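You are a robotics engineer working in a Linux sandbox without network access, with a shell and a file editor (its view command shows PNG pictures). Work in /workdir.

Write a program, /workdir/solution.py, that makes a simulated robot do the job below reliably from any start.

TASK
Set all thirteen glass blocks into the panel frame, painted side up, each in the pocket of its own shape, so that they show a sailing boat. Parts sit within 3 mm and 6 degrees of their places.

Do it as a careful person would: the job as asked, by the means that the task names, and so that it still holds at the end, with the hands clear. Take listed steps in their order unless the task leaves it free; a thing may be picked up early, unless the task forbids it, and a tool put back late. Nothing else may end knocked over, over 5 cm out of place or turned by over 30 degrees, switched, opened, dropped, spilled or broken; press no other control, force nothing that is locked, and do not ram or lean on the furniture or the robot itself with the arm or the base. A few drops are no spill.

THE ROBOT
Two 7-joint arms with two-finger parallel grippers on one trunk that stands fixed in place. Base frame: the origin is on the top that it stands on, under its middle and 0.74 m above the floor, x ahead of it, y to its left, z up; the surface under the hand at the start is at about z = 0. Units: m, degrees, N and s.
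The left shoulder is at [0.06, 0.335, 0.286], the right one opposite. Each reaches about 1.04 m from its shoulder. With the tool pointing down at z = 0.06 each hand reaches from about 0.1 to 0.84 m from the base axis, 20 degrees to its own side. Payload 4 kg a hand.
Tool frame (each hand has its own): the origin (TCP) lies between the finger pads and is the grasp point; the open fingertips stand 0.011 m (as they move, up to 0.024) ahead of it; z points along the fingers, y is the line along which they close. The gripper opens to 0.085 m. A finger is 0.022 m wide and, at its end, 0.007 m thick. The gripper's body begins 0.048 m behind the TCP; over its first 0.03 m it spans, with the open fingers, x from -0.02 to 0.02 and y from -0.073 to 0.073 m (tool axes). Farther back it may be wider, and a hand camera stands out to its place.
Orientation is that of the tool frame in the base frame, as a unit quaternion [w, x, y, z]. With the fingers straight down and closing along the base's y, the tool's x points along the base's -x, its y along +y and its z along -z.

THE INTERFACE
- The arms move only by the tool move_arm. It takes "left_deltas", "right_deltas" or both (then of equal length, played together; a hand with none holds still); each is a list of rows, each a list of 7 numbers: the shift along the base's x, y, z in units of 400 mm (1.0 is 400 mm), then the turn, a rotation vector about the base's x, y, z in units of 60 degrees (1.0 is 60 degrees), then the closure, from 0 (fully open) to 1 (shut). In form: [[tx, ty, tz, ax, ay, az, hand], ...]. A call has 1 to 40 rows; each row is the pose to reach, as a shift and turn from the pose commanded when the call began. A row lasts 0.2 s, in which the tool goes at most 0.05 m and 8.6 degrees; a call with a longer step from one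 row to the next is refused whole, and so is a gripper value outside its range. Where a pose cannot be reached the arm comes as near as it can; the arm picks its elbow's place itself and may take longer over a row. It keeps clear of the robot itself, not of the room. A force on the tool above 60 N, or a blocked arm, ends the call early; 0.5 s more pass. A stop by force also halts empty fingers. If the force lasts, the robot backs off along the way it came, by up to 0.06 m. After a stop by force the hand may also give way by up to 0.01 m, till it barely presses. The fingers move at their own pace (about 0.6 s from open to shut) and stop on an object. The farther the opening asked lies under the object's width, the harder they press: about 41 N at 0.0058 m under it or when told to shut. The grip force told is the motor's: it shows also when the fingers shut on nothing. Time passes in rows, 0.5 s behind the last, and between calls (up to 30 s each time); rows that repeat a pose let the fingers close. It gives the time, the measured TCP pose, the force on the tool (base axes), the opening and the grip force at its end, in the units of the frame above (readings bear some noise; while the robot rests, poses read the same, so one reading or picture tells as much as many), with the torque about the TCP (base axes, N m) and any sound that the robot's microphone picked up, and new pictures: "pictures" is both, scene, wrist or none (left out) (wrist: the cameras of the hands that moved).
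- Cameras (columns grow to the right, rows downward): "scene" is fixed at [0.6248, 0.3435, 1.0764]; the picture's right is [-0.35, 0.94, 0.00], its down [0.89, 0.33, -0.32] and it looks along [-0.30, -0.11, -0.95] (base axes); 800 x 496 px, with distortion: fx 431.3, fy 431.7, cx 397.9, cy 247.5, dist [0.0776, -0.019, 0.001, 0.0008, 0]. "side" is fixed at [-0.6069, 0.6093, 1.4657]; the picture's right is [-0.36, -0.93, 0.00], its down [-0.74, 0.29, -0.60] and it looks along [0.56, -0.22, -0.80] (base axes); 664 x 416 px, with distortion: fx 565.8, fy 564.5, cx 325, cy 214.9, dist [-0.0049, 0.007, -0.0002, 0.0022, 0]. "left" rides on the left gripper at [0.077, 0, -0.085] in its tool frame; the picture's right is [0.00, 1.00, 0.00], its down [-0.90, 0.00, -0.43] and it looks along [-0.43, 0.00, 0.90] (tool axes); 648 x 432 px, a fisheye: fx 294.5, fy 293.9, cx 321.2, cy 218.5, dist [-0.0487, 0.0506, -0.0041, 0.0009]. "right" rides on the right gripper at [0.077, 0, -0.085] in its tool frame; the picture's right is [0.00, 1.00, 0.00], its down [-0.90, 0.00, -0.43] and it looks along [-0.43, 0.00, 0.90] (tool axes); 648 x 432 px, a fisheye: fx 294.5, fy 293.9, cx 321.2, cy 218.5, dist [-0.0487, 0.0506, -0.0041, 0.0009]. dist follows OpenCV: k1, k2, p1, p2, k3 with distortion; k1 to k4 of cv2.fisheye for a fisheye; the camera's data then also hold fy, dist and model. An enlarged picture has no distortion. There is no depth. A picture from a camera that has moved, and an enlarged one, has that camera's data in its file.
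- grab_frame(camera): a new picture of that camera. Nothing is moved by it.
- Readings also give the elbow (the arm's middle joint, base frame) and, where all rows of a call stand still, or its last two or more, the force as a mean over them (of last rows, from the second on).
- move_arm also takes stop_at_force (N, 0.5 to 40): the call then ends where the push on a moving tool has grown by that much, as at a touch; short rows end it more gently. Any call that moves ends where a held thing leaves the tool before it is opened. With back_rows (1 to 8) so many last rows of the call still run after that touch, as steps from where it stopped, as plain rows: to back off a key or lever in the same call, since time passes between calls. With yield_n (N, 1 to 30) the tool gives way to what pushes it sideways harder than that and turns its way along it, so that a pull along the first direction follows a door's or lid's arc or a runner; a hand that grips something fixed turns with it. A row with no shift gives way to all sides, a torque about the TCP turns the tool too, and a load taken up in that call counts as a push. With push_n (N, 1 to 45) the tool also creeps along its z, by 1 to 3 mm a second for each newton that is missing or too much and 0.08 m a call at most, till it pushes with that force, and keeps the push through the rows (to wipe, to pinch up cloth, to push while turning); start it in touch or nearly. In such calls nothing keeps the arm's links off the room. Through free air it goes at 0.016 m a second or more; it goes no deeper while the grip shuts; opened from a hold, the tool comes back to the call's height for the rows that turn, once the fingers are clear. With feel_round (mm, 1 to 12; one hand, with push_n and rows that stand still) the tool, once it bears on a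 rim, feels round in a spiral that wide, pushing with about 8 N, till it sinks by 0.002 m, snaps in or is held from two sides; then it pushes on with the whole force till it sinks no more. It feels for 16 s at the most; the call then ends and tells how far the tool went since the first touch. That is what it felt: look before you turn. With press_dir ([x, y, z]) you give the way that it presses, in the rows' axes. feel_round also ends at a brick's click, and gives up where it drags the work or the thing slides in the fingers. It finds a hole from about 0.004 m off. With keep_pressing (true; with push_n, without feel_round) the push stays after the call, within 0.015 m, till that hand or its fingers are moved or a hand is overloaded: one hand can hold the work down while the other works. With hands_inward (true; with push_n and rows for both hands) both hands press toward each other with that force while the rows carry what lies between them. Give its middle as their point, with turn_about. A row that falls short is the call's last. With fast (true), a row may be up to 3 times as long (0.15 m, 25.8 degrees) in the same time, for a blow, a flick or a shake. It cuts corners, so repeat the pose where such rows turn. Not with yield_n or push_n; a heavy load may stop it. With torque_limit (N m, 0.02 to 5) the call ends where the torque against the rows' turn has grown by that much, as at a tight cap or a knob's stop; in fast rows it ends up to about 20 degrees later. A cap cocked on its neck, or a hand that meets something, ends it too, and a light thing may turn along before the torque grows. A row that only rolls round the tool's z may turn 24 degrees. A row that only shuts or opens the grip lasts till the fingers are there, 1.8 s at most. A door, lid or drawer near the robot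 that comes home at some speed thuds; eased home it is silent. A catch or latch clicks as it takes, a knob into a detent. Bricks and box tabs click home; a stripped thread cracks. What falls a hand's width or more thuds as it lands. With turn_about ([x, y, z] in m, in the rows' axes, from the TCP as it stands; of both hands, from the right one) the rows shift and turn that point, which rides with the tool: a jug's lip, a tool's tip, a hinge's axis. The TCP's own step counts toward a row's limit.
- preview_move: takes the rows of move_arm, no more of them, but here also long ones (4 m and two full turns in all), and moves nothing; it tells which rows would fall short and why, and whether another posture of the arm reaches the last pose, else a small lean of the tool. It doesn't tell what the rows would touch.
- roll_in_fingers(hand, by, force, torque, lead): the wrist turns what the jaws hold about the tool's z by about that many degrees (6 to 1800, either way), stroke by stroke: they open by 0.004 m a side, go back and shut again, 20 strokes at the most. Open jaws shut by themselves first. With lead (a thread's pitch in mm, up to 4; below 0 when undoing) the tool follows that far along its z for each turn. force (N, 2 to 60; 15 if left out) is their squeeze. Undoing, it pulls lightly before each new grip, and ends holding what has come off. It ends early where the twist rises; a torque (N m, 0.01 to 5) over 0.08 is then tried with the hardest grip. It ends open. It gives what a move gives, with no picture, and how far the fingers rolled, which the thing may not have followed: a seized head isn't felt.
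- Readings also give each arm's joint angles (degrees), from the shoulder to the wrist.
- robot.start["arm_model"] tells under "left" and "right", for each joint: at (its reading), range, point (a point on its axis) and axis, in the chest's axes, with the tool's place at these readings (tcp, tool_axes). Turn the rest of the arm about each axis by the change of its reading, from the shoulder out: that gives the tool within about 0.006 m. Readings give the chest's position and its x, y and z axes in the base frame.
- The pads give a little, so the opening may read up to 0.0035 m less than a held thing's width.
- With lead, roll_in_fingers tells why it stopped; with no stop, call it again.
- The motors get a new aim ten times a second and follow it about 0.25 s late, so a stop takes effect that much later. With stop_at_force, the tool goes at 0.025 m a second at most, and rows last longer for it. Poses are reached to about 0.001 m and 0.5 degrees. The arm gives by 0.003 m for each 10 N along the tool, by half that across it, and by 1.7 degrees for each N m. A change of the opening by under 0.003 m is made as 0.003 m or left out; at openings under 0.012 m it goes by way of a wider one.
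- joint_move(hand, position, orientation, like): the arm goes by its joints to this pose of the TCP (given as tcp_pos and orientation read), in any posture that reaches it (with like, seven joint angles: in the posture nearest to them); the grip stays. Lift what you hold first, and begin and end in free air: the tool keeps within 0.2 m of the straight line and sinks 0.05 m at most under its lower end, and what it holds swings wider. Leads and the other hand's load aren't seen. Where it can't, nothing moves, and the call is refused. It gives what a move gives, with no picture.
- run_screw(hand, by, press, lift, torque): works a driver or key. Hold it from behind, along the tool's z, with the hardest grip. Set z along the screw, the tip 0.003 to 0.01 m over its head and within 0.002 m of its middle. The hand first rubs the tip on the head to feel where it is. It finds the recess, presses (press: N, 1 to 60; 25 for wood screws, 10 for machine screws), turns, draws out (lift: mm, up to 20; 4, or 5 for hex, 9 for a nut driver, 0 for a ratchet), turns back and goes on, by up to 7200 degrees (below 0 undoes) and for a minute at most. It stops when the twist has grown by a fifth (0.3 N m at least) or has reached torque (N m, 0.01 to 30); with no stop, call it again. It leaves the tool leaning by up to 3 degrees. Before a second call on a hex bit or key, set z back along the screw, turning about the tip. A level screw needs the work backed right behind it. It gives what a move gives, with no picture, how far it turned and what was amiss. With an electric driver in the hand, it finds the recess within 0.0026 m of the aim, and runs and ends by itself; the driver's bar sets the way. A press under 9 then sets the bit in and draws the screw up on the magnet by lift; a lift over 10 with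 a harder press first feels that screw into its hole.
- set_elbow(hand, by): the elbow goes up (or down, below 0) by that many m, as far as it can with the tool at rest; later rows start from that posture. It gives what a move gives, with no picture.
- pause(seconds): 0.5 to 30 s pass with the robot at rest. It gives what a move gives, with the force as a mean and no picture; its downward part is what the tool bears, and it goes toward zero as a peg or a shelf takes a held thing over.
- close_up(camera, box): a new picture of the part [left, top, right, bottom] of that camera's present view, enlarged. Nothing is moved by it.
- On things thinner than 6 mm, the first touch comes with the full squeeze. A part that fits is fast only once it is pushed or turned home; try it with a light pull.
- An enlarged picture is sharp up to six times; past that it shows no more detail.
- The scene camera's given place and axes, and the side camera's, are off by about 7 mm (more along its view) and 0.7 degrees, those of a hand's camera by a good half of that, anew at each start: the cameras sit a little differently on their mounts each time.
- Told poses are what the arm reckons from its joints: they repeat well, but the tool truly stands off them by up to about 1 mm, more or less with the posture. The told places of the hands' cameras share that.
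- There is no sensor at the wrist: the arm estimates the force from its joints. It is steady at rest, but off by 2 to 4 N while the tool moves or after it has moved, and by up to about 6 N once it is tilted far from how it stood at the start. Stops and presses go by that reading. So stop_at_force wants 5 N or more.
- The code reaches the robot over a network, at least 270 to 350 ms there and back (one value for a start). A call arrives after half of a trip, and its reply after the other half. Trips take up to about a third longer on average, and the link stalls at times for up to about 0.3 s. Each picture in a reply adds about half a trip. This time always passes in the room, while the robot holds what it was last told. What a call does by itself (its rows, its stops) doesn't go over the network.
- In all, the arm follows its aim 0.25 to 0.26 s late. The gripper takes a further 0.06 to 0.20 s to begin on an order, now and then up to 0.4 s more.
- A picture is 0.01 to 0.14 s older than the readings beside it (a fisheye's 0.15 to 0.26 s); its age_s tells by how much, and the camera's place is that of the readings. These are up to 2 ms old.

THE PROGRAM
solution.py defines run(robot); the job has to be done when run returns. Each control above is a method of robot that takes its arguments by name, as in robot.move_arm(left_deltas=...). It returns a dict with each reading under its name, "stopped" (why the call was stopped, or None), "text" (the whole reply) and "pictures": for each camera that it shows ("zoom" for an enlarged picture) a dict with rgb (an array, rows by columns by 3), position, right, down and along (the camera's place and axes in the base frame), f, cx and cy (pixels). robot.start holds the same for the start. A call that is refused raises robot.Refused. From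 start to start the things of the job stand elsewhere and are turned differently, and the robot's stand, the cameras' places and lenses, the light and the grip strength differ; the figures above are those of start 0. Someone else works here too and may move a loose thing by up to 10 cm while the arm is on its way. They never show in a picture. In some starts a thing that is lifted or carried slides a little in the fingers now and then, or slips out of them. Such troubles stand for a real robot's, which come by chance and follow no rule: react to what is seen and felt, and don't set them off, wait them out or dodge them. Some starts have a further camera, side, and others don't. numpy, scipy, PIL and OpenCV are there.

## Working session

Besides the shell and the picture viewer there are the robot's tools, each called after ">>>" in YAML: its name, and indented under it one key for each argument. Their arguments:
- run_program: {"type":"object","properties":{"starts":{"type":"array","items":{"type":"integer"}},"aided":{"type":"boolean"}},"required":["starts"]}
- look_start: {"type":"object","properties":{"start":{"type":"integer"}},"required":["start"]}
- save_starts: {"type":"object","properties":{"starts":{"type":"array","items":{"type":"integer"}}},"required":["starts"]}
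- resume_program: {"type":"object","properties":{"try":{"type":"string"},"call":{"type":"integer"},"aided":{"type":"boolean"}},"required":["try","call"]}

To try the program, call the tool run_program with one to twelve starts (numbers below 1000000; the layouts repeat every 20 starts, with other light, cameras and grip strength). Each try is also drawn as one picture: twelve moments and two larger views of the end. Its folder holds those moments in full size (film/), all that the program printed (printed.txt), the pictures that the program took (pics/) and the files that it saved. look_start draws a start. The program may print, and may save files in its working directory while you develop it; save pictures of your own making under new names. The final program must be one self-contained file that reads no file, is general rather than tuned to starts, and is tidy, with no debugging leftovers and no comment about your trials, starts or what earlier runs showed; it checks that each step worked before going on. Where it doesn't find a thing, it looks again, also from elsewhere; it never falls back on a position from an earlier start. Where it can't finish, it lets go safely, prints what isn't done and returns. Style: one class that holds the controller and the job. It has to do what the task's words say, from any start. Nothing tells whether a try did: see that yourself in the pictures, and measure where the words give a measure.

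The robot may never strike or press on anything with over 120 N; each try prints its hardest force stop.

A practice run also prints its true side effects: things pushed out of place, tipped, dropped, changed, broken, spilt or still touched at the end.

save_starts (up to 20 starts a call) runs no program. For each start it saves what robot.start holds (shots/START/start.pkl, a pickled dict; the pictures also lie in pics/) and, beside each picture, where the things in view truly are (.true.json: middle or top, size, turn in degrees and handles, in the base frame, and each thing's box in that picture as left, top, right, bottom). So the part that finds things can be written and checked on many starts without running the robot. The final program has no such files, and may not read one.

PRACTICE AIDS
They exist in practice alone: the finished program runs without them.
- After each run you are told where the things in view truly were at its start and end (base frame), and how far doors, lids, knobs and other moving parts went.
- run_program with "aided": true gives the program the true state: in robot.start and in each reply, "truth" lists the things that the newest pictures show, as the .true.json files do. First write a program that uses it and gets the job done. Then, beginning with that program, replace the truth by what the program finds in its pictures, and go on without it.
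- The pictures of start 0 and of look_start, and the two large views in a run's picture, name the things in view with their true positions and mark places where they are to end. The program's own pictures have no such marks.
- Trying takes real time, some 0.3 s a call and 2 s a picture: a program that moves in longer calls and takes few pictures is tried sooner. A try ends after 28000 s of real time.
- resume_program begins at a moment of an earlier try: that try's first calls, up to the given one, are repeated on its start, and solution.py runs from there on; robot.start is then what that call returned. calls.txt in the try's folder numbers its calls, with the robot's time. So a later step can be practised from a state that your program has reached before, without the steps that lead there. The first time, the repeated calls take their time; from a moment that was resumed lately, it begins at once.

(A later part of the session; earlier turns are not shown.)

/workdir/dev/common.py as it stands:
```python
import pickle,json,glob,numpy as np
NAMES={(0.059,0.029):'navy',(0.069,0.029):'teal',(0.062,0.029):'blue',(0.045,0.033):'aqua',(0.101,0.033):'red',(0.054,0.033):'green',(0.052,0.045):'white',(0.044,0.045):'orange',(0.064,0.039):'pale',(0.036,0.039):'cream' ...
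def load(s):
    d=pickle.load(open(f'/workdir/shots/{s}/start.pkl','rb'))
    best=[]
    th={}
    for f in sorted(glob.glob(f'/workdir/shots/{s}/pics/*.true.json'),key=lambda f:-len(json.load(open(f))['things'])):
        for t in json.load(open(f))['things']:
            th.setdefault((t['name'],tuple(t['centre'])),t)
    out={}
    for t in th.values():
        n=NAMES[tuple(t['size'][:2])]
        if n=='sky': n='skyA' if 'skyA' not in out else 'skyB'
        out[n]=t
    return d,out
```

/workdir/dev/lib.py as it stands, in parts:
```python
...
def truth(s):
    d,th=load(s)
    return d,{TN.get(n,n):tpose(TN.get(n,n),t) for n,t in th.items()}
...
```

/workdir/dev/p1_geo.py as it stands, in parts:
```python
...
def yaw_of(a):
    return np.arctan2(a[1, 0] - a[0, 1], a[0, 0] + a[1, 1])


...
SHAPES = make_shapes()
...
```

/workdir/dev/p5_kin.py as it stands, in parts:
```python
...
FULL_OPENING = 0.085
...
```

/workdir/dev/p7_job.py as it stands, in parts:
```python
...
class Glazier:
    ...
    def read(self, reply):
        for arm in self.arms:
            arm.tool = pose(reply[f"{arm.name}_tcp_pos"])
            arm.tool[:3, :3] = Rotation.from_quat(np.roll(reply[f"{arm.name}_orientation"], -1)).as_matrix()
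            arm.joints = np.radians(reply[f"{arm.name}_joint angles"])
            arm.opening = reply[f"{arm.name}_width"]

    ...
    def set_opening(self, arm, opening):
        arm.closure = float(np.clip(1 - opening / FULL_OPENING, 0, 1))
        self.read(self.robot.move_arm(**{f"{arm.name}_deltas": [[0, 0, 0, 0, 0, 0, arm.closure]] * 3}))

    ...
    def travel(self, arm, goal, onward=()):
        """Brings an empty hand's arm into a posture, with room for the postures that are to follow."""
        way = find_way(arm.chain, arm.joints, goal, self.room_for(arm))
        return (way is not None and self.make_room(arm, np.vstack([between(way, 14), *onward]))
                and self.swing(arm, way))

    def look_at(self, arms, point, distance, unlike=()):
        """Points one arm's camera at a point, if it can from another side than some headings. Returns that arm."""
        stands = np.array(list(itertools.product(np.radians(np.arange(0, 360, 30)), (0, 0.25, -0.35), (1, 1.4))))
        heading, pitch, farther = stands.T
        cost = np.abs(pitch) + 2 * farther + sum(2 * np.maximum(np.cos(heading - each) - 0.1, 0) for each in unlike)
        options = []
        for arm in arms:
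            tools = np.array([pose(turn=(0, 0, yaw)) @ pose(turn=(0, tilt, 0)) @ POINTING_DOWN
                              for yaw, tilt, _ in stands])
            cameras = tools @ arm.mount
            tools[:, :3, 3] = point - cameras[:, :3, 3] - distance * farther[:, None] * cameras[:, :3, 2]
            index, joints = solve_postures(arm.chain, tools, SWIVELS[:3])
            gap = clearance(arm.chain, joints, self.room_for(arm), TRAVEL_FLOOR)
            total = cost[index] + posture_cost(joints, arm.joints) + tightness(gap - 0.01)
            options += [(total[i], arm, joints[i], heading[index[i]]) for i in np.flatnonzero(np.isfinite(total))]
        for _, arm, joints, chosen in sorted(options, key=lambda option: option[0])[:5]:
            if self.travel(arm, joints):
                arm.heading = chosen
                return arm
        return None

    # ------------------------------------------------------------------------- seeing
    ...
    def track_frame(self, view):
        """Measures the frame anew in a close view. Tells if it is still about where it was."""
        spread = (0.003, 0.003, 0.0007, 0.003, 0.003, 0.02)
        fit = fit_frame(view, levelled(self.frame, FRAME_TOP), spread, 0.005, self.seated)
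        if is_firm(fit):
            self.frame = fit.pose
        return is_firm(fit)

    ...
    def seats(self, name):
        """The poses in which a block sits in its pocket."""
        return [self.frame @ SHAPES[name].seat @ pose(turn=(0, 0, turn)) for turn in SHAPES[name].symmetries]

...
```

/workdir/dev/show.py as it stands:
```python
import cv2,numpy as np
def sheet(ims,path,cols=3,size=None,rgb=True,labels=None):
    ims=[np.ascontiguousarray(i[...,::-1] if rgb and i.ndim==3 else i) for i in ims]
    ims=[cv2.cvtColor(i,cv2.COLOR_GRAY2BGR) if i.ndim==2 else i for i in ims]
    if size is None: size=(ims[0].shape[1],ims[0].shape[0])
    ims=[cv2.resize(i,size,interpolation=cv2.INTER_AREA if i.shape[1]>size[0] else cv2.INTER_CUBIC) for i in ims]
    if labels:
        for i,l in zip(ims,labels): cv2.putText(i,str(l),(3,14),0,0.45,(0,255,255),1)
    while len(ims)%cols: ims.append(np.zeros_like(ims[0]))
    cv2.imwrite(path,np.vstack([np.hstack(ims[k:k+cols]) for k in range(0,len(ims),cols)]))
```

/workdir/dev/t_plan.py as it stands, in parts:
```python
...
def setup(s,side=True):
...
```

```bash
cd /workdir/dev; cat hook.py build.py lib.py rl.py t_plan.py; ls /workdir /workdir/runs /workdir/shots | head -120
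```

```text
# ======================= development hook (not part of the final program)
import pickle as _pk, time as _tm, traceback as _tb
_LOG=open('trace.txt','w'); _REC=[]; _ST=SimpleNamespace(n=0,t=0,depth=0,truth={},pic=None)
def _say(*a):
    print('%3d %6.1f'%(_ST.n,_ST.t),'  '*_ST.depth+' '.join(str(x) for x in a),file=_LOG,flush=True)
def _p(x):
    if isinstance(x,np.ndarray) and x.shape==(4,4): return '<%.1f %.1f %.1f y%.1f t%.1f>'%(*(x[:3,3]*1000),np.degrees(yaw_of(x)),np.degrees(tilt_of(x)))
    if isinstance(x,np.ndarray): return str(np.round(x,3).tolist()) if x.size<8 else 'arr%s'%(x.shape,)
    if isinstance(x,SimpleNamespace):
        if hasattr(x,'way'): return 'plan(%s kind=%s gcost=%.2f turn=%.0f b=%s l=%s gap=%.3f cost=%.2f q=%s goal=%s)'%(x.arm.name,np.round(np.degrees(x.grip.kind)).tolist(),x.grip.cost,np.degrees(x.way.turn),x.way.bulge,x.way.lag,x.gap,x.cost,np.round(np.degrees(x.postures[1])).tolist(),_p(x.way.goal))
        if hasattr(x,'support'): return 'fit(%s s=%.2f n=%d e=%.2f %s)'%(_p(x.pose),x.support,x.count,x.error,{k:round(v,2) for k,v in x.groups.items()})
        return getattr(x,'name','ns')
    if isinstance(x,(list,tuple)): return '['+', '.join(_p(y) for y in x[:3])+(' ..%d'%len(x) if len(x)>3 else '')+']'
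    if isinstance(x,float): return '%.4f'%x
    return str(x)[:60]
def _wrap(f,name,skip,pre):
    def g(*a,**k):
        if pre: _say(name,*[_p(x) for x in a[skip:]])
        _ST.depth+=1; t=_tm.process_time()
        try: r=f(*a,**k)
        finally: _ST.depth-=1
        t=_tm.process_time()-t
        if not pre or r is not None: _say('=',name,*([] if pre else [_p(x) for x in a[skip:skip+1]]),'->',_p(r),'(%.1fs)'%t if t>.5 else '')
        return r
    return g
for _n in 'transfer insert lower let_go set_down take look_for search inspect calibrate check_panel find_frame look_at'.split(): setattr(Glazier,_n,_wrap(getattr(Glazier,_n),_n,1,True))
for _n in 'direct_plan relay_plan make_room travel in_reach is_free'.split(): setattr(Glazier,_n,_wrap(getattr(Glazier,_n),_n,1,False))
for _n in 'fit_frame fit_resting fit_held fits_anyhow solve_mount'.split(): globals()[_n]=_wrap(globals()[_n],_n,1,False)
_fp=fit_paint
def fit_paint(view,shape,*a):
    r=_fp(view,shape,*a)
    if r.support>.55 or _ST.depth<0: _say('paint',shape.name,_p(r))
    return r
_vo=Glazier.view_of
def _view_of(self,name,picture,wide=True):
    v=_vo(self,name,picture,wide)
    _REC.append(dict(call=_ST.n,cam=name,wide=wide,picture={k:x for k,x in picture.items() if k!='rgb'},correction=self.cameras[name].correction,wood=v.wood,
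        png=cv2.imencode('.png',np.asarray(picture['rgb']))[1],open=cv2.imencode('.png',v.open)[1],frame=self.frame,places=dict(self.places),seated=list(self.seated),table=self.table,
        arms={a.name:(a.tool,a.joints,a.opening) for a in self.arms},truth=_ST.truth))
    _say('view',len(_REC)-1,name,'wide' if wide else 'zoom')
    return v
Glazier.view_of=_view_of
_no=Glazier.note
def _note(self,name,place):
    _no(self,name,place)
    t=min((twist_of(inverse(s)@place) for s in self.seats(name)),key=np.linalg.norm)
    _say('note',name,_p(place),'SEATED' if name in self.seated else '',(np.round(t[:3]*1000,2),np.round(np.degrees(t[3:]),2)) if np.linalg.norm(t[:3])<.03 else '')
Glazier.note=_note
class _Robot:
    def __init__(s,r): s.r=r; s.start=r.start; s.Refused=r.Refused
    def __getattr__(s,n):
        def f(**k):
            try: r=getattr(s.r,n)(**k)
            except s.Refused as e:
                _say('REFUSED',n,e,k if n=='joint_move' else ''); raise
            _ST.n+=1; _ST.t=r.get('time_s',_ST.t)
            if 'truth' in r: _ST.truth=r['truth']
            h=k.get('hand') or ('left' if 'left_deltas' in k else 'right')
            if n in('move_arm','joint_move'):
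                extra=[l for l in r['text'].split('\n') if not any(l.startswith(p) for p in('time_s','left_','right_','chest','left joints allow','right joints allow'))]
                _say(n,h,len(k.get(h+'_deltas',[])) or '',r[h+'_tcp_pos'],'w',r[h+'_width'],'F',r[h+'_contact_force'],'g',r[h+'_grip_force'],'q',r[h+'_joint angles'],
                     'dq %.1f'%np.abs(np.array(k['like'])-r[h+'_joint angles']).max() if 'like' in k else '','STOP '+str(r['stopped']) if r['stopped'] else '',*extra)
            elif n=='preview_move' and 'fall short' in r['text']: _say(n,r['text'][:500])
            return r
        return f
def run(robot):
    t=_tm.time()
    try: Glazier(_Robot(robot)).work()
    except Exception: _tb.print_exc(); _say(_tb.format_exc())
    finally:
        _pk.dump(_REC,open('views.pkl','wb')); print('calls',_ST.n,'views',len(_REC),'robot time %.0f'%_ST.t,'real %.0f'%(_tm.time()-t),'cpu %.0f'%_tm.process_time())
import glob,sys
parts=[open(f).read().strip('\n') for f in sorted(glob.glob('/workdir/dev/p[0-9]_*.py'))]
s=parts[0]+'\n\n'+'\n\n\n'.join(parts[1:])+'\n'
if 'final' not in sys.argv: s+=open('/workdir/dev/hook.py').read()
for a in sys.argv[1:]:
    if a.endswith('.py'): s+=open(a).read()
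open('/workdir/solution.py','w').write(s); print(len(s.split('\n')),'lines')
import glob,os,pickle,json
for _f in sorted(glob.glob('/workdir/dev/p[0-9]*_*.py')): exec(compile(open(_f).read(),_f,'exec'))
from common import load
from show import sheet
np.set_printoptions(precision=3,suppress=True,linewidth=170)
TN={'skyA':'left sky','skyB':'right sky','pale':'pale blue'}
NAMES=list(SHAPES)
def tpose(name,t):
    if name=='frame': return flat_pose(*t['centre'][:2],FRAME_TOP,np.radians(t['yaw']))
    b=SHAPES[name].body; c=(b.min(0)+b.max(0))/2
    return flat_pose(*t['centre'][:2],t['foot_top_z'][1],np.radians(t['yaw']))@pose((-c[0],-c[1],0))
def truth(s):
    d,th=load(s)
    return d,{TN.get(n,n):tpose(TN.get(n,n),t) for n,t in th.items()}
def rawview(p): return SimpleNamespace(lens=lens_of(p),pose=told_pose(p),rgb=p['rgb'])
def draw(im,view,poly,T,col=(255,0,255),z=0,k=1):
    pts=outline(poly,0.01,0)[0]; uv=(project(view,apply(T,at_height(pts,z)))+.5)*k-.5
    cv2.polylines(im,[np.round(np.clip(uv,-3000,3000)*16).astype(np.int32)],True,col,1,cv2.LINE_AA,4)
def chest_of(d):
    c=pose(d['chest position']); c[:3,:3]=Rotation.from_matrix(np.array(d['chest axes']).T).as_matrix(); return c
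def tool_of(r,h):
    t=pose(r[h+'_tcp_pos']); t[:3,:3]=Rotation.from_quat(np.roll(r[h+'_orientation'],-1)).as_matrix(); return t
from lib import *
def recs(run):
    return pickle.load(open(glob.glob('/workdir/runs/%03d_*/views.pkl'%run)[0],'rb'))
def getview(r):
    p=dict(r['picture']); p['rgb']=cv2.imdecode(r['png'],1); v=make_view(p,r['correction']); v.open=cv2.imdecode(r['open'],0); v.wood=r['wood']; return v
def shown(v): return (v.rgb*np.where(v.open[...,None],1,[1,.7,1.0])).astype(np.uint8)
if __name__=='__main__':
    import sys
    R=recs(int(sys.argv[1])); I=list(map(int,sys.argv[2:]))
    n=len(I); cols=1 if n==1 else 2 if n<=4 else 3 if n<=6 else 4
    sheet([shown(getview(R[i])) for i in I],'/tmp/a.png',cols=cols,size=(600,600) if n<=6 else (440,440),labels=I)
from lib import *
import sys,time
C=pickle.load(open('corr.pkl','rb'))
class Fake:
    class Refused(Exception): pass
def setup(s,side=True):
    d,T=truth(s); r=Fake(); r.start=d; g=Glazier(r)
    for c in g.cameras: g.cameras[c].correction=C.get((s,c),np.eye(4))
    vs=[g.view_of(n,p) for n,p in d['pictures'].items() if side or n!='side']; vs=[v for v in vs if v.wood is not None]
    robot = np.vstack([balls for arm in g.arms for balls in (arm.chain.column, arm_balls(arm.chain, arm.joints))])
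    g.table=table_outline(vs,robot); g.frame=T['frame']; g.places={n:T[n] for n in SHAPES}
    g.moves=0;g.parks=0
    def swing(arm,way):
        g.moves+=sum(1+int(effort(a,b)/.9) for a,b in zip(way,way[1:])); arm.joints=way[-1]; arm.tool=forward(arm.chain,way[-1])[2]; return True
    g.swing=swing
    return g,T,vs
def simulate(g,verbose=True):
    out=[];t0=time.time(); gaps=[]
    for arm in g.arms:
        hs=[]
        for aim in ring(np.zeros(3), 0.045)[[0,4,8]]:
            if g.look_at([arm],apply(g.frame,aim),.26,hs) is None: out.append('NOLOOK '+arm.name)
            else: hs.append(arm.heading)
    for it in range(40):
        names=[n for n in ORDER if n not in g.seated]
        if not names: break
        for n in names:
            p=g.direct_plan(n,g.places[n]) or g.relay_plan(n,g.places[n])
            if p: break
            out.append('skip '+n)
        if not p: out.append('STUCK %s'%names); break
        if not g.travel(p.arm,p.postures[1],p.postures): out.append('NOTRAVEL '+n); g.setbacks[n].append(p.grip.kind); continue
        p.arm.joints=p.postures[-1]; gaps.append(p.gap)
        relay=p.way.goal[2,3]<.026; k=np.round(np.degrees(p.grip.kind[1:])).astype(int).tolist()
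        if relay or any(k) or p.gap<.025 or p.way.bulge or p.way.lag: out.append('%s%s:%s%s g%d%s'%('RELAY ' if relay else '',n,p.arm.name[0],k,p.gap*1000,' w' if p.way.bulge or p.way.lag else ''))
        if relay: g.places[n]=p.way.goal
        else: del g.places[n]; g.seated.append(n)
    return out,time.time()-t0
if __name__=='__main__':
    for s in map(int,sys.argv[1:]):
        g,T,_=setup(s); out,t=simulate(g); print(s,'%.0fs'%t,'jm',g.moves,' | '.join(out),flush=True)
/workdir:
dev
pics
runs
shots
solution.py
start0

/workdir/runs:
002_start17
003_start17
004_start17
005_start17
008_start4

/workdir/shots:
0
1
10
11
12
13
14
15
16
17
18
19
2
20
21
22
23
24
25
26
27
28
29
3
30
31
32
33
34
35
36
37
38
39
4
40
41
42
43
44
45
46
47
48
49
5
50
51
52
53
54
55
56
57
58
59
6
7
8
9
```

View /workdir/start0/pics/000_scene.png

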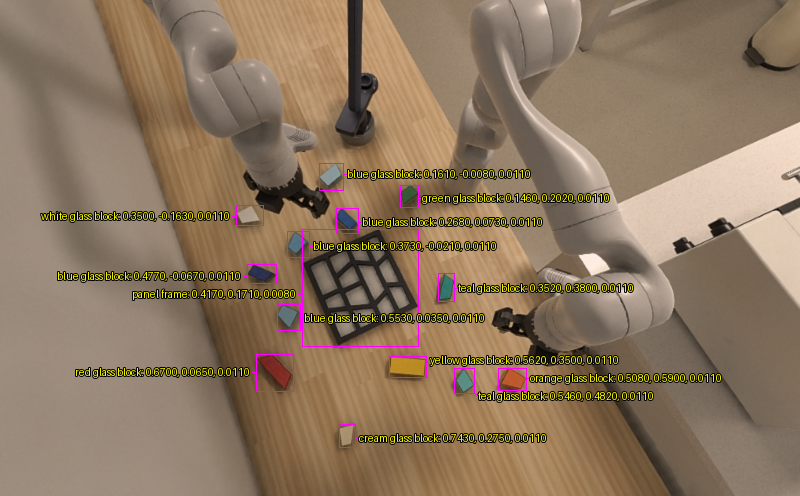

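```bash
cd /workdir/dev; cat > t_lay.py <<'E'
from lib import *
for s in range(20):
    d,T=truth(s)
    f=T['frame']
    P=np.array([T[n][:2,3] for n in SHAPES])
    print(s,'frame %.3f %.3f y%.0f'%(f[0,3],f[1,3],np.degrees(yaw_of(f))),'blocks x %.2f..%.2f y %.2f..%.2f'%(P[:,0].min(),P[:,0].max(),P[:,1].min(),P[:,1].max()),'minr %.2f'%np.linalg.norm(P,axis=1).min(),'minsh %.2f %.2f'%tuple(np.linalg.norm(P-(0.06,k*0.33),axis=1).min() for k in (1,-1)),list(d['pictures']),'chest',d['chest position'])
E
python3 t_lay.py; ls /workdir/runs/008_start4 /workdir/runs/008_start4/film
```

```text
0 frame 0.417 0.171 y-134 blocks x 0.14..0.74 y -0.17..0.59 minr 0.16 minsh 0.15 0.33 ['scene', 'right', 'left', 'side'] chest [-0.0001, 0.0, 0.2859]
1 frame 0.310 0.070 y-90 blocks x 0.07..0.51 y -0.28..0.47 minr 0.13 minsh 0.19 0.21 ['scene', 'right', 'left', 'side'] chest [0.0, 0.0002, 0.2859]
2 frame 0.320 -0.015 y-89 blocks x 0.03..0.57 y -0.33..0.31 minr 0.15 minsh 0.09 0.13 ['scene', 'right', 'left', 'side'] chest [0.0, -0.0001, 0.2858]
3 frame 0.310 0.070 y-90 blocks x 0.11..0.57 y -0.24..0.31 minr 0.11 minsh 0.14 0.20 ['scene', 'right', 'left', 'side'] chest [0.0, -0.0001, 0.2858]
4 frame 0.493 0.014 y-97 blocks x 0.06..0.52 y -0.18..0.36 minr 0.14 minsh 0.15 0.17 ['scene', 'right', 'left', 'side'] chest [0.0, -0.0, 0.2859]
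5 frame 0.206 -0.027 y-67 blocks x 0.07..0.59 y -0.35..0.31 minr 0.20 minsh 0.15 0.14 ['scene', 'right', 'left', 'side'] chest [0.0001, 0.0001, 0.2857]
6 frame 0.401 -0.017 y0 blocks x 0.04..0.49 y -0.33..0.33 minr 0.17 minsh 0.12 0.10 ['scene', 'right', 'left', 'side'] chest [-0.0, -0.0, 0.2857]
7 frame 0.310 0.070 y-90 blocks x 0.04..0.55 y -0.22..0.40 minr 0.11 minsh 0.15 0.14 ['scene', 'right', 'left', 'side'] chest [-0.0, 0.0, 0.286]
8 frame 0.323 -0.126 y-91 blocks x 0.11..0.59 y -0.39..0.23 minr 0.18 minsh 0.19 0.13 ['scene', 'right', 'left', 'side'] chest [-0.0, -0.0002, 0.2858]
9 frame 0.375 0.290 y-135 blocks x 0.18..0.65 y -0.07..0.52 minr 0.22 minsh 0.19 0.40 ['scene', 'right', 'left', 'side'] chest [-0.0, -0.0001, 0.2859]
10 frame 0.426 0.277 y-129 blocks x 0.12..0.74 y -0.01..0.60 minr 0.19 minsh 0.11 0.38 ['scene', 'right', 'left', 'side'] chest [-0.0, 0.0001, 0.2859]
11 frame 0.310 -0.030 y-90 blocks x 0.03..0.58 y -0.37..0.41 minr 0.14 minsh 0.09 0.09 ['scene', 'right', 'left', 'side'] chest [0.0001, -0.0001, 0.2859]
12 frame 0.382 0.287 y-138 blocks x 0.10..0.73 y -0.12..0.54 minr 0.20 minsh 0.11 0.37 ['scene', 'right', 'left', 'side'] chest [-0.0001, 0.0001, 0.2859]
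13 frame 0.350 0.096 y-136 blocks x 0.08..0.71 y -0.26..0.43 minr 0.12 minsh 0.19 0.23 ['scene', 'right', 'left', 'side'] chest [0.0002, 0.0002, 0.2857]
14 frame 0.432 0.446 y55 blocks x 0.22..0.82 y 0.07..0.67 minr 0.38 minsh 0.17 0.51 ['scene', 'right', 'left', 'side'] chest [-0.0001, -0.0, 0.2858]
15 frame 0.413 0.328 y-48 blocks x 0.25..0.84 y 0.04..0.59 minr 0.32 minsh 0.24 0.51 ['scene', 'right', 'left', 'side'] chest [-0.0002, -0.0, 0.2857]
16 frame 0.330 -0.061 y-87 blocks x 0.10..0.60 y -0.29..0.30 minr 0.11 minsh 0.18 0.12 ['scene', 'right', 'left', 'side'] chest [-0.0001, -0.0001, 0.2858]
17 frame 0.310 -0.030 y-90 blocks x 0.07..0.61 y -0.30..0.25 minr 0.13 minsh 0.16 0.22 ['scene', 'right', 'left', 'side'] chest [-0.0002, -0.0, 0.286]
18 frame 0.310 0.140 y99 blocks x 0.10..0.55 y -0.14..0.51 minr 0.12 minsh 0.16 0.24 ['scene', 'right', 'left', 'side'] chest [0.0, -0.0, 0.2859]
19 frame 0.433 0.205 y-134 blocks x 0.13..0.81 y -0.15..0.54 minr 0.19 minsh 0.20 0.34 ['scene', 'right', 'left', 'side'] chest [-0.0001, 0.0, 0.2859]
/workdir/runs/008_start4:
calls.txt
film
film.png
pics
printed.txt
solution.py
trace.txt
views.pkl

/workdir/runs/008_start4/film:
00_0s.png
01_36s.png
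02_74s.png
03_115s.png
04_181s.png
05_259s.png
06_327s.png
07_469s.png
08_649s.png
09_800s.png
10_936s.png
11_1079s.png
```

```bash
cd /workdir/dev; python3 - <<'E'
import re
s=open('p7_job.py').read()
s=s.replace("spread = (0.003, 0.003, 0.0007, 0.003, 0.003, 0.02)","spread = (0.003, 0.003, 0.0003, 0.0015, 0.0015, 0.02)")
s=s.replace("""            if self.travel(arm, joints):
                arm.heading = chosen
""","""            if self.travel(arm, joints):
                if arm.closure > 0:
                    self.set_opening(arm, FULL_OPENING)
                arm.heading = chosen
""")
open('p7_job.py','w').write(s)
E
python3 build.py
cat > t_stuck.py <<'E'
from t_plan import *
for s,n in ((2,'teal'),(3,'teal'),(11,'right sky'),(5,'navy')):
    g,T,_=setup(s)
    p=g.places[n]
    print(s,n,p[:2,3],np.degrees(yaw_of(p)),'frame',g.frame[:2,3],np.degrees(yaw_of(g.frame)),'seat',g.seats(n)[0][:2,3])
E
python3 t_stuck.py
```

```text
1547 lines
2 teal [0.026 0.243] -8.0 frame [ 0.32  -0.015] -89.0 seat [ 0.242 -0.014]
3 teal [ 0.105 -0.003] 79.0 frame [0.31 0.07] -90.0 seat [0.232 0.072]
11 right sky [ 0.031 -0.244] 3.0000000000000004 frame [ 0.31 -0.03] -90.0 seat [ 0.328 -0.109]
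5 navy [ 0.417 -0.213] -48.00000000000001 frame [ 0.206 -0.027] -67.0 seat [0.106 0.009]
```

>>> run_program:
  starts: [0]

```text
start 0: the program ran to its end; ended at 586 s after 290 calls; force stops 0; side effects: none; picture: runs/009_start0/film.png
truly, at the start (base frame, m): panel frame middle [0.417, 0.171, 0.008], turned -134.0 degrees; blue glass block middle [0.477, -0.067, 0.011], turned 86.0 degrees; teal glass block middle [0.352, 0.38, 0.011], turned 7.0 degrees; blue glass block middle [0.268, 0.073, 0.011], turned 65.0 degrees; teal glass block middle [0.546, 0.482, 0.011], turned -129.0 degrees; red glass block middle [0.67, 0.065, 0.011], turned -114.0 degrees; green glass block middle [0.146, 0.202, 0.011], turned 149.0 degrees; blue glass block middle [0.553, 0.035, 0.011], turned -4.0 degrees; white glass block middle [0.35, -0.163, 0.011], turned -129.0 degrees; orange glass block middle [0.508, 0.59, 0.011], turned -12.0 degrees; blue glass block middle [0.373, -0.021, 0.011], turned 70.0 degrees; blue glass block middle [0.161, -0.008, 0.011], turned 154.0 degrees; cream glass block middle [0.743, 0.275, 0.011], turned -58.0 degrees; yellow glass block middle [0.562, 0.35, 0.011], turned 105.0 degrees
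truly, at the end (base frame, m): panel frame middle [0.417, 0.171, 0.008], turned -134.0 degrees; blue glass block middle [0.409, 0.275, 0.018], turned -134.0 degrees; teal glass block middle [0.363, 0.228, 0.018], turned -134.0 degrees; blue glass block middle [0.314, 0.177, 0.018], turned -134.0 degrees; teal glass block middle [0.446, 0.249, 0.018], turned -134.0 degrees; red glass block middle [0.395, 0.197, 0.018], turned -134.0 degrees; green glass block middle [0.343, 0.144, 0.018], turned -134.0 degrees; blue glass block middle [0.483, 0.213, 0.018], turned -134.0 degrees; white glass block middle [0.45, 0.18, 0.018], turned -135.0 degrees; orange glass block middle [0.408, 0.136, 0.018], turned -134.0 degrees; blue glass block middle [0.377, 0.105, 0.018], turned -134.0 degrees; blue glass block middle [0.516, 0.168, 0.018], turned -134.0 degrees; cream glass block middle [0.481, 0.131, 0.018], turned -134.0 degrees; yellow glass block middle [0.43, 0.08, 0.018], turned 46.0 degrees
The left sky block slipped out of the fingers.
All thirteen blocks sit in their pockets.
calls 290 views 75 robot time 585 real 444 cpu 14
```

View /workdir/runs/009_start0/film.png

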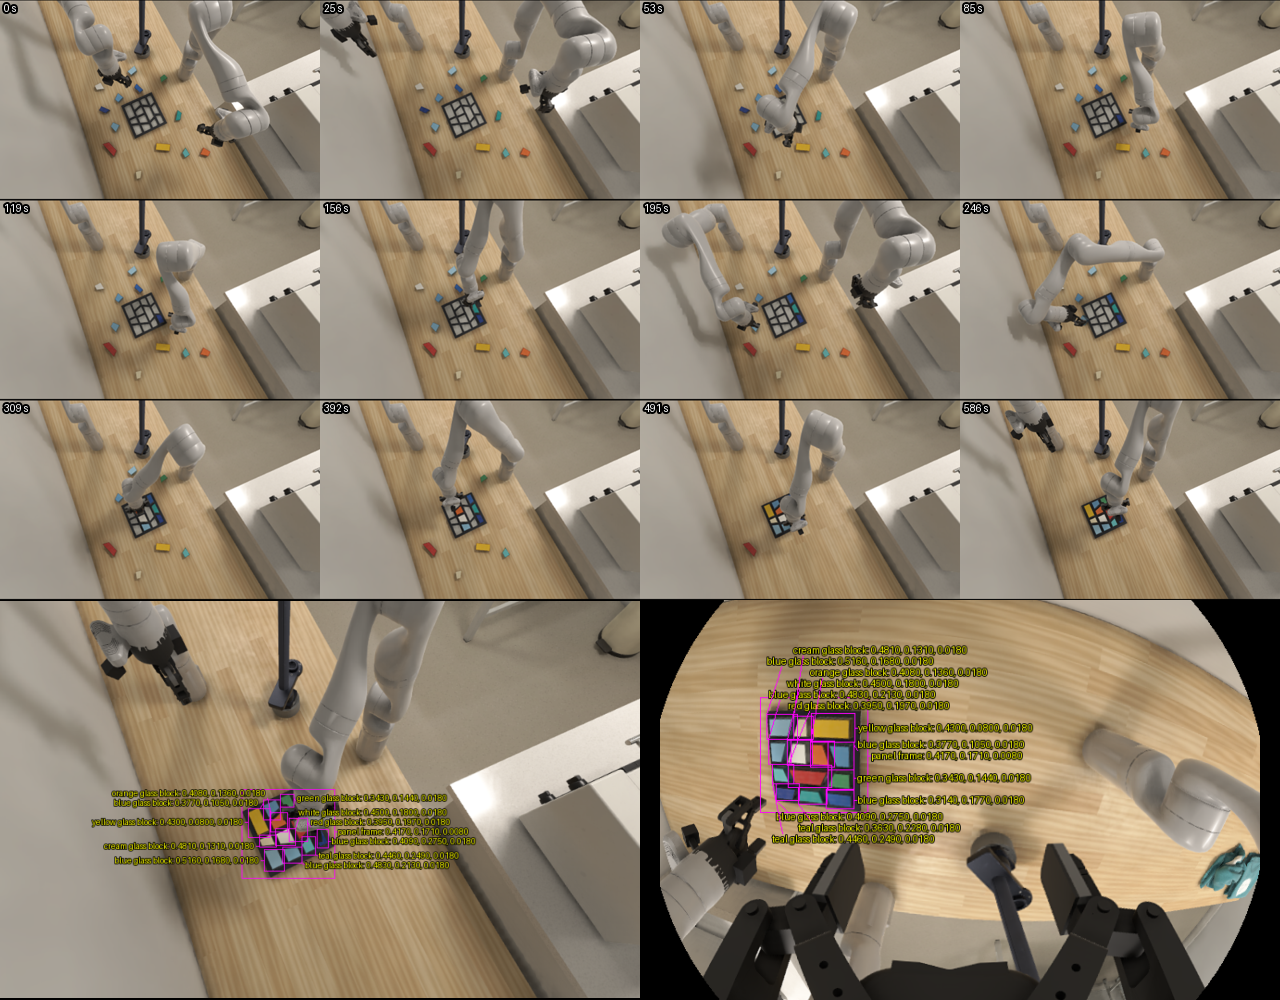

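```bash
cd /workdir/runs/009_start0; grep -n "transfer\|note\|fit_held\|STOP\|look_for\|fits_any" trace.txt | cut -c1-210 | head -90
```

```text
64: 17   41.4 transfer navy plan(left kind=[0.0, 0.0, 0.0] gcost=0.00 turn=138 b=0 l=0 gap=0.038 cost=0.50 q=[32.0, 49.0, -24.0, 72.0, 20.0, 63.0, 35.0] goal=<411.5 277.1 29.0 y-134.1 t0.0>)
75: 22   55.6     note navy <475.6 -70.5 21.9 y86.1 t0.0>  
98: 29   72.0     = fit_held navy -> <410.3 275.4 65.8 y-134.4 t0.1> 
112: 34   80.2         note navy <409.9 276.1 28.6 y-133.9 t0.2> SEATED (array([ 0.02, -0.31, -0.22]), array([0.03, 0.2 , 0.16]))
116: 34   80.2 transfer teal plan(left kind=[180.0, -16.0, 0.0] gcost=0.70 turn=-142 b=0 l=0 gap=0.016 cost=2.48 q=[15.0, 30.0, 34.0, 115.0, -17.0, 56.0, 21.0] goal=<361.5 225.7 28.9 y-134.1 t0.0>)
124: 36   85.2     note teal <351.4 378.5 21.9 y6.6 t0.2>  
147: 43  101.5     = fit_held teal -> None 
164: 45  103.6     = fit_held teal -> None 
179: 51  120.6         note teal <351.5 377.9 21.9 y6.5 t0.2>  
182: 51  120.6 transfer teal plan(left kind=[0.0, 16.0, 0.0] gcost=0.70 turn=-141 b=0 l=0 gap=0.016 cost=2.51 q=[16.0, 30.0, 34.0, 116.0, -16.0, 56.0, -158.0] goal=<361.9 226.8 29.0 y-134.1 t0.1>)
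190: 53  131.1     note teal <352.3 378.0 21.9 y6.5 t0.0>  
203: 60  147.7     = fit_held teal -> <361.7 225.6 66.0 y-134.0 t0.0> 
217: 65  155.8         note teal <361.5 226.3 28.9 y-133.6 t0.0> SEATED (array([-0.41,  0.18,  0.08]), array([-0.01, -0.03,  0.42]))
221: 65  155.8 transfer blue plan(right kind=[180.0, 0.0, 0.0] gcost=0.00 turn=161 b=0 l=0 gap=0.050 cost=0.58 q=[63.0, 33.0, -0.0, 101.0, 0.0, 46.0, 2.0] goal=<311.3 174.7 28.9 y-134.1 t0.0>)
232: 70  167.8     note blue <269.3 75.2 21.6 y65.3 t0.1>  
245: 77  184.2     = fit_held blue -> <310.9 174.9 62.5 y-133.7 t0.6> 
259: 82  192.1         note blue <312.3 175.4 29.0 y-134.2 t0.1> SEATED (array([ 0.41, -0.18, -0.07]), array([-0.01,  0.06, -0.04]))
263: 82  192.1 transfer left sky plan(right kind=[0.0, 0.0, 0.0] gcost=0.00 turn=-129 b=0 l=0 gap=0.041 cost=0.31 q=[27.0, 53.0, -23.0, 64.0, 20.0, 67.0, 126.0] goal=<485.7 215.9 29.1 y-134.1 t0.0>)
271: 84  195.3     note left sky <548.9 35.8 21.6 y-3.7 t0.0>  
282: 90  206.1 transfer left sky plan(left kind=[180.0, 0.0, 0.0] gcost=0.00 turn=-130 b=0 l=0 gap=0.048 cost=0.48 q=[31.0, 45.0, -0.0, 76.0, 0.0, 59.0, -27.0] goal=<485.7 215.9 29.1 y-134.1 t0.0>)
292: 95  217.4     = fits_anyhow left sky -> [] 
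294: 95  217.4   look_for left sky <548.9 35.8 22.0 y-3.7 t0.0>
318: 98  222.6       note red <669.2 64.6 22.1 y-113.9 t0.1>  
319: 98  222.6       note left sky <483.3 -3.3 21.5 y-1.6 t0.1>  
321: 98  222.6   = look_for -> True 
323: 98  222.6 transfer left sky plan(left kind=[180.0, -8.0, 0.0] gcost=0.35 turn=-133 b=0 l=0 gap=0.047 cost=0.62 q=[36.0, 46.0, 0.0, 74.0, -5.0, 66.0, -32.0] goal=<485.7 215.9 29.1 y-134.1 t0.0>)
331:100  226.0     note left sky <483.9 -2.8 22.0 y-1.4 t0.2>  
339:105  235.8   move_arm left 22 [0.4849, 0.0909, 0.0755] w 0.0353 F [0.8, -1.0, -1.7] g 0.2 q [24.8, 44.3, -11.2, 87.7, 13.4, 56.5, 17.5]  STOP stopped in row 11 (left hand): the held thing left the tool; the
341:106  237.6   look_for left sky <484.4 91.6 22.0 y-59.0 t0.0>
366:109  241.6       note right sky <372.6 -18.7 21.5 y70.5 t0.3>  
392:109  241.6       = fits_anyhow left sky -> [<494.5 66.3 27.9 y-22.2 t32.5>, <494.6 66.3 28.1 y-22.3 t32.7>, <494.5 66.4 27.7 y-22.2 t32.2> ..14] (0.7s)
394:109  241.6       note left sky <494.5 66.3 27.9 y-22.2 t32.5>  
396:109  241.6   = look_for -> True (1.0s)
398:109  241.6 transfer left sky plan(left kind=[180.0, 8.0, 0.0] gcost=0.35 turn=-112 b=0 l=0 gap=0.042 cost=0.69 q=[44.0, 56.0, 21.0, 59.0, -8.0, 91.0, -3.0] goal=<484.3 215.0 28.9 y-134.2 t0.0>)
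407:111  245.9     note left sky <494.0 66.6 27.3 y-22.3 t32.4>  
419:117  258.4     = fit_held left sky -> <484.0 214.2 65.5 y-134.1 t0.5> 
433:122  266.5         note left sky <485.6 215.1 29.0 y-134.1 t0.1> SEATED (array([-0.72,  0.48,  0.02]), array([-0.02, -0.1 ,  0.04]))
437:122  266.5 transfer white plan(left kind=[180.0, 0.0, 0.0] gcost=0.00 turn=-4 b=0 l=0 gap=0.048 cost=0.20 q=[60.0, 46.0, -0.0, 74.0, 0.0, 60.0, 70.0] goal=<446.9 175.8 29.1 y-134.1 t0.0>)
446:125  271.9     note white <346.6 -166.8 22.1 y-128.7 t0.2>  
458:131  283.5     = fit_held white -> <446.9 176.4 64.6 y-134.0 t0.9> 
472:136  291.6         note white <446.5 176.2 29.6 y-134.5 t0.1> SEATED (array([0.47, 0.13, 0.49]), array([-0.  ,  0.06, -0.44]))
476:136  291.6 transfer orange plan(left kind=[180.0, 0.0, 0.0] gcost=0.00 turn=-122 b=0 l=0 gap=0.048 cost=0.37 q=[-31.0, 39.0, -0.0, 89.0, 0.0, 52.0, 43.0] goal=<409.8 138.5 29.2 y-134.1 t0.1>)
485:139  297.4     note orange <503.3 589.6 22.1 y-11.6 t0.2>  
512:145  309.2     = fit_held orange -> None 
524:147  311.2     = fit_held orange -> <410.2 136.1 72.4 y-134.4 t6.2> 
544:149  313.8     = fit_held orange -> None 
550:151  316.5     = fit_held orange -> <409.1 138.2 72.3 y-134.0 t6.6> 
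570:153  318.3     = fit_held orange -> None 
588:155  320.5     = fit_held orange -> None 
609:157  322.8     = fit_held orange -> None 
615:159  325.1     = fit_held orange -> <411.0 138.3 71.1 y-134.3 t6.5> 
622:162  334.6     move_arm left 3 [0.501, 0.5902, 0.0363] w 0.0449 F [1.2, -1.0, 0.2] g 36.4 q [-31.2, 45.9, -0.3, 92.0, -0.4, 42.3, 43.2]  STOP stopped in row 3 (left hand): the force on the tool changed by a
630:165  338.2         note orange <503.8 588.9 22.2 y-12.1 t0.1>  
633:165  338.2 transfer orange plan(left kind=[0.0, 0.0, 0.0] gcost=0.00 turn=-122 b=0 l=0 gap=0.048 cost=0.35 q=[-31.0, 39.0, -0.0, 89.0, 0.0, 52.0, -137.0] goal=<410.0 138.4 29.1 y-134.1 t0.1>)
641:167  348.8     note orange <504.5 588.3 22.0 y-12.1 t0.1>  
653:173  360.9     = fit_held orange -> <409.6 136.7 64.7 y-133.9 t0.5> 
667:178  368.8         note orange <408.8 137.2 28.9 y-134.2 t0.2> SEATED (array([ 0.61, -0.03,  0.06]), array([-0.05,  0.14, -0.08]))
671:178  368.8 transfer right sky plan(left kind=[0.0, 0.0, 0.0] gcost=0.00 turn=155 b=0 l=0 gap=0.048 cost=0.43 q=[28.0, 38.0, -31.0, 98.0, 24.0, 51.0, 41.0] goal=<373.4 100.7 28.9 y-134.1 t0.1>)
679:180  377.3     note right sky <373.2 -17.7 22.1 y70.3 t0.2>  
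692:187  393.6     = fit_held right sky -> <372.8 99.4 65.1 y-134.2 t0.5> 
706:192  401.6         note right sky <373.0 101.1 28.7 y-133.8 t0.2> SEATED (array([ 0.18, -0.54,  0.02]), array([-0.03,  0.18,  0.28]))
710:192  401.6 transfer pale blue plan(left kind=[0.0, 0.0, 0.0] gcost=0.18 turn=68 b=0 l=0 gap=0.037 cost=0.41 q=[72.0, 23.0, -0.0, 120.0, 0.0, 38.0, -50.0] goal=<516.6 169.5 28.7 y-134.1 t0.1>)
718:194  404.2     note pale blue <162.8 -10.0 22.0 y154.0 t0.0>  
730:200  416.1     = fit_held pale blue -> <516.2 168.6 65.7 y-134.4 t0.5> 
744:205  424.0         note pale blue <517.2 168.9 29.3 y-134.2 t0.1> SEATED (array([0.21, 0.56, 0.27]), array([ 0.01,  0.15, -0.16]))
748:205  424.0 transfer cream plan(left kind=[0.0, 0.0, 0.0] gcost=0.18 turn=-72 b=0 l=0 gap=0.046 cost=0.49 q=[5.0, 64.0, 0.0, 34.0, -0.0, 82.0, -122.0] goal=<477.1 128.2 29.0 y-134.0 t0.0>)
757:208  430.1     note cream <744.6 270.0 21.5 y-57.8 t0.2>  
769:214  442.1     = fit_held cream -> <477.3 128.0 62.9 y-133.4 t5.6> 
783:219  449.9         note cream <477.0 128.0 29.2 y-134.2 t0.1> SEATED (array([0.01, 0.31, 0.25]), array([-0.  ,  0.11, -0.23]))
787:219  449.9 transfer yellow plan(left kind=[180.0, 0.0, 0.0] gcost=0.18 turn=-59 b=0 l=0 gap=0.051 cost=0.36 q=[-2.0, 37.0, -0.0, 91.0, 0.0, 52.0, -103.0] goal=<428.6 78.3 28.9 y46.0 t0.0>)
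795:221  453.2     note yellow <561.1 348.5 22.1 y105.1 t0.1>  
807:227  465.8     = fit_held yellow -> <428.2 78.0 65.7 y46.4 t0.5> 
821:232  473.9         note yellow <428.5 78.8 29.0 y46.0 t0.1> SEATED (array([ 0.33,  0.05, -0.03]), array([ 0.05, -0.01,  0.09]))
825:232  473.9 transfer aqua plan(left kind=[0.0, 0.0, 0.0] gcost=0.18 turn=1 b=0 l=0 gap=0.051 cost=0.31 q=[-18.0, 38.0, -0.0, 89.0, 0.0, 53.0, -27.0] goal=<446.3 250.9 29.1 y-134.1 t0.0>)
833:234  478.6     note aqua <547.1 482.7 21.7 y-129.2 t0.2>  
845:240  490.6     = fit_held aqua -> <446.6 251.5 66.2 y-133.6 t0.5> 
859:245  498.4         note aqua <447.2 250.4 28.9 y-134.3 t0.1> SEATED (array([ 0.12,  0.29, -0.49]), array([-0.04,  0.09, -0.28]))
863:245  498.4 transfer red plan(left kind=[0.0, 0.0, 0.0] gcost=0.18 turn=-20 b=0 l=0 gap=0.040 cost=0.41 q=[23.0, 59.0, -0.0, 46.0, 0.0, 76.0, -89.0] goal=<394.6 196.3 29.4 y-134.0 t0.0>)
872:248  503.9     note red <669.7 64.4 21.7 y-113.9 t0.2>  
884:254  515.8     = fit_held red -> <395.3 197.1 63.7 y-134.0 t0.6> 
898:259  524.1         note red <394.4 196.3 29.0 y-134.0 t0.0> SEATED (array([-0.05,  0.36, -0.22]), array([ 0.03, -0.  ,  0.1 ]))
902:259  524.1 transfer green plan(right kind=[0.0, 0.0, 0.0] gcost=0.18 turn=78 b=0 l=0 gap=0.027 cost=1.01 q=[81.0, 42.0, -0.0, 82.0, 0.0, 56.0, -114.0] goal=<338.6 139.3 29.2 y-134.1 t0.0>)
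914:265  544.8     note green <142.7 204.1 21.9 y149.5 t0.1>  
926:271  556.5     = fit_held green -> <338.7 138.8 65.1 y-134.0 t0.4> 
940:276  564.5         note green <340.1 141.1 28.7 y-134.1 t0.1> SEATED (array([-0.39, -0.53, -0.27]), array([-0.02,  0.1 , -0.02]))
1006:283  570.6   look_for navy <411.6 277.2 28.9 y-134.2 t0.0>
1020:288  583.0       note navy <409.8 276.2 29.3 y-134.0 t0.1> SEATED (array([-0.05, -0.33,  0.25]), array([ 0.01, -0.08,  0.15]))
1022:288  583.0   = look_for -> True 
1023:288  583.0   look_for teal <361.3 225.8 29.0 y-134.2 t0.0>
1034:290  585.0       note teal <361.9 226.3 29.7 y-133.6 t0.2> SEATED (array([-0.52,  0.21,  0.69]), array([-0.09, -0.21,  0.53]))
```

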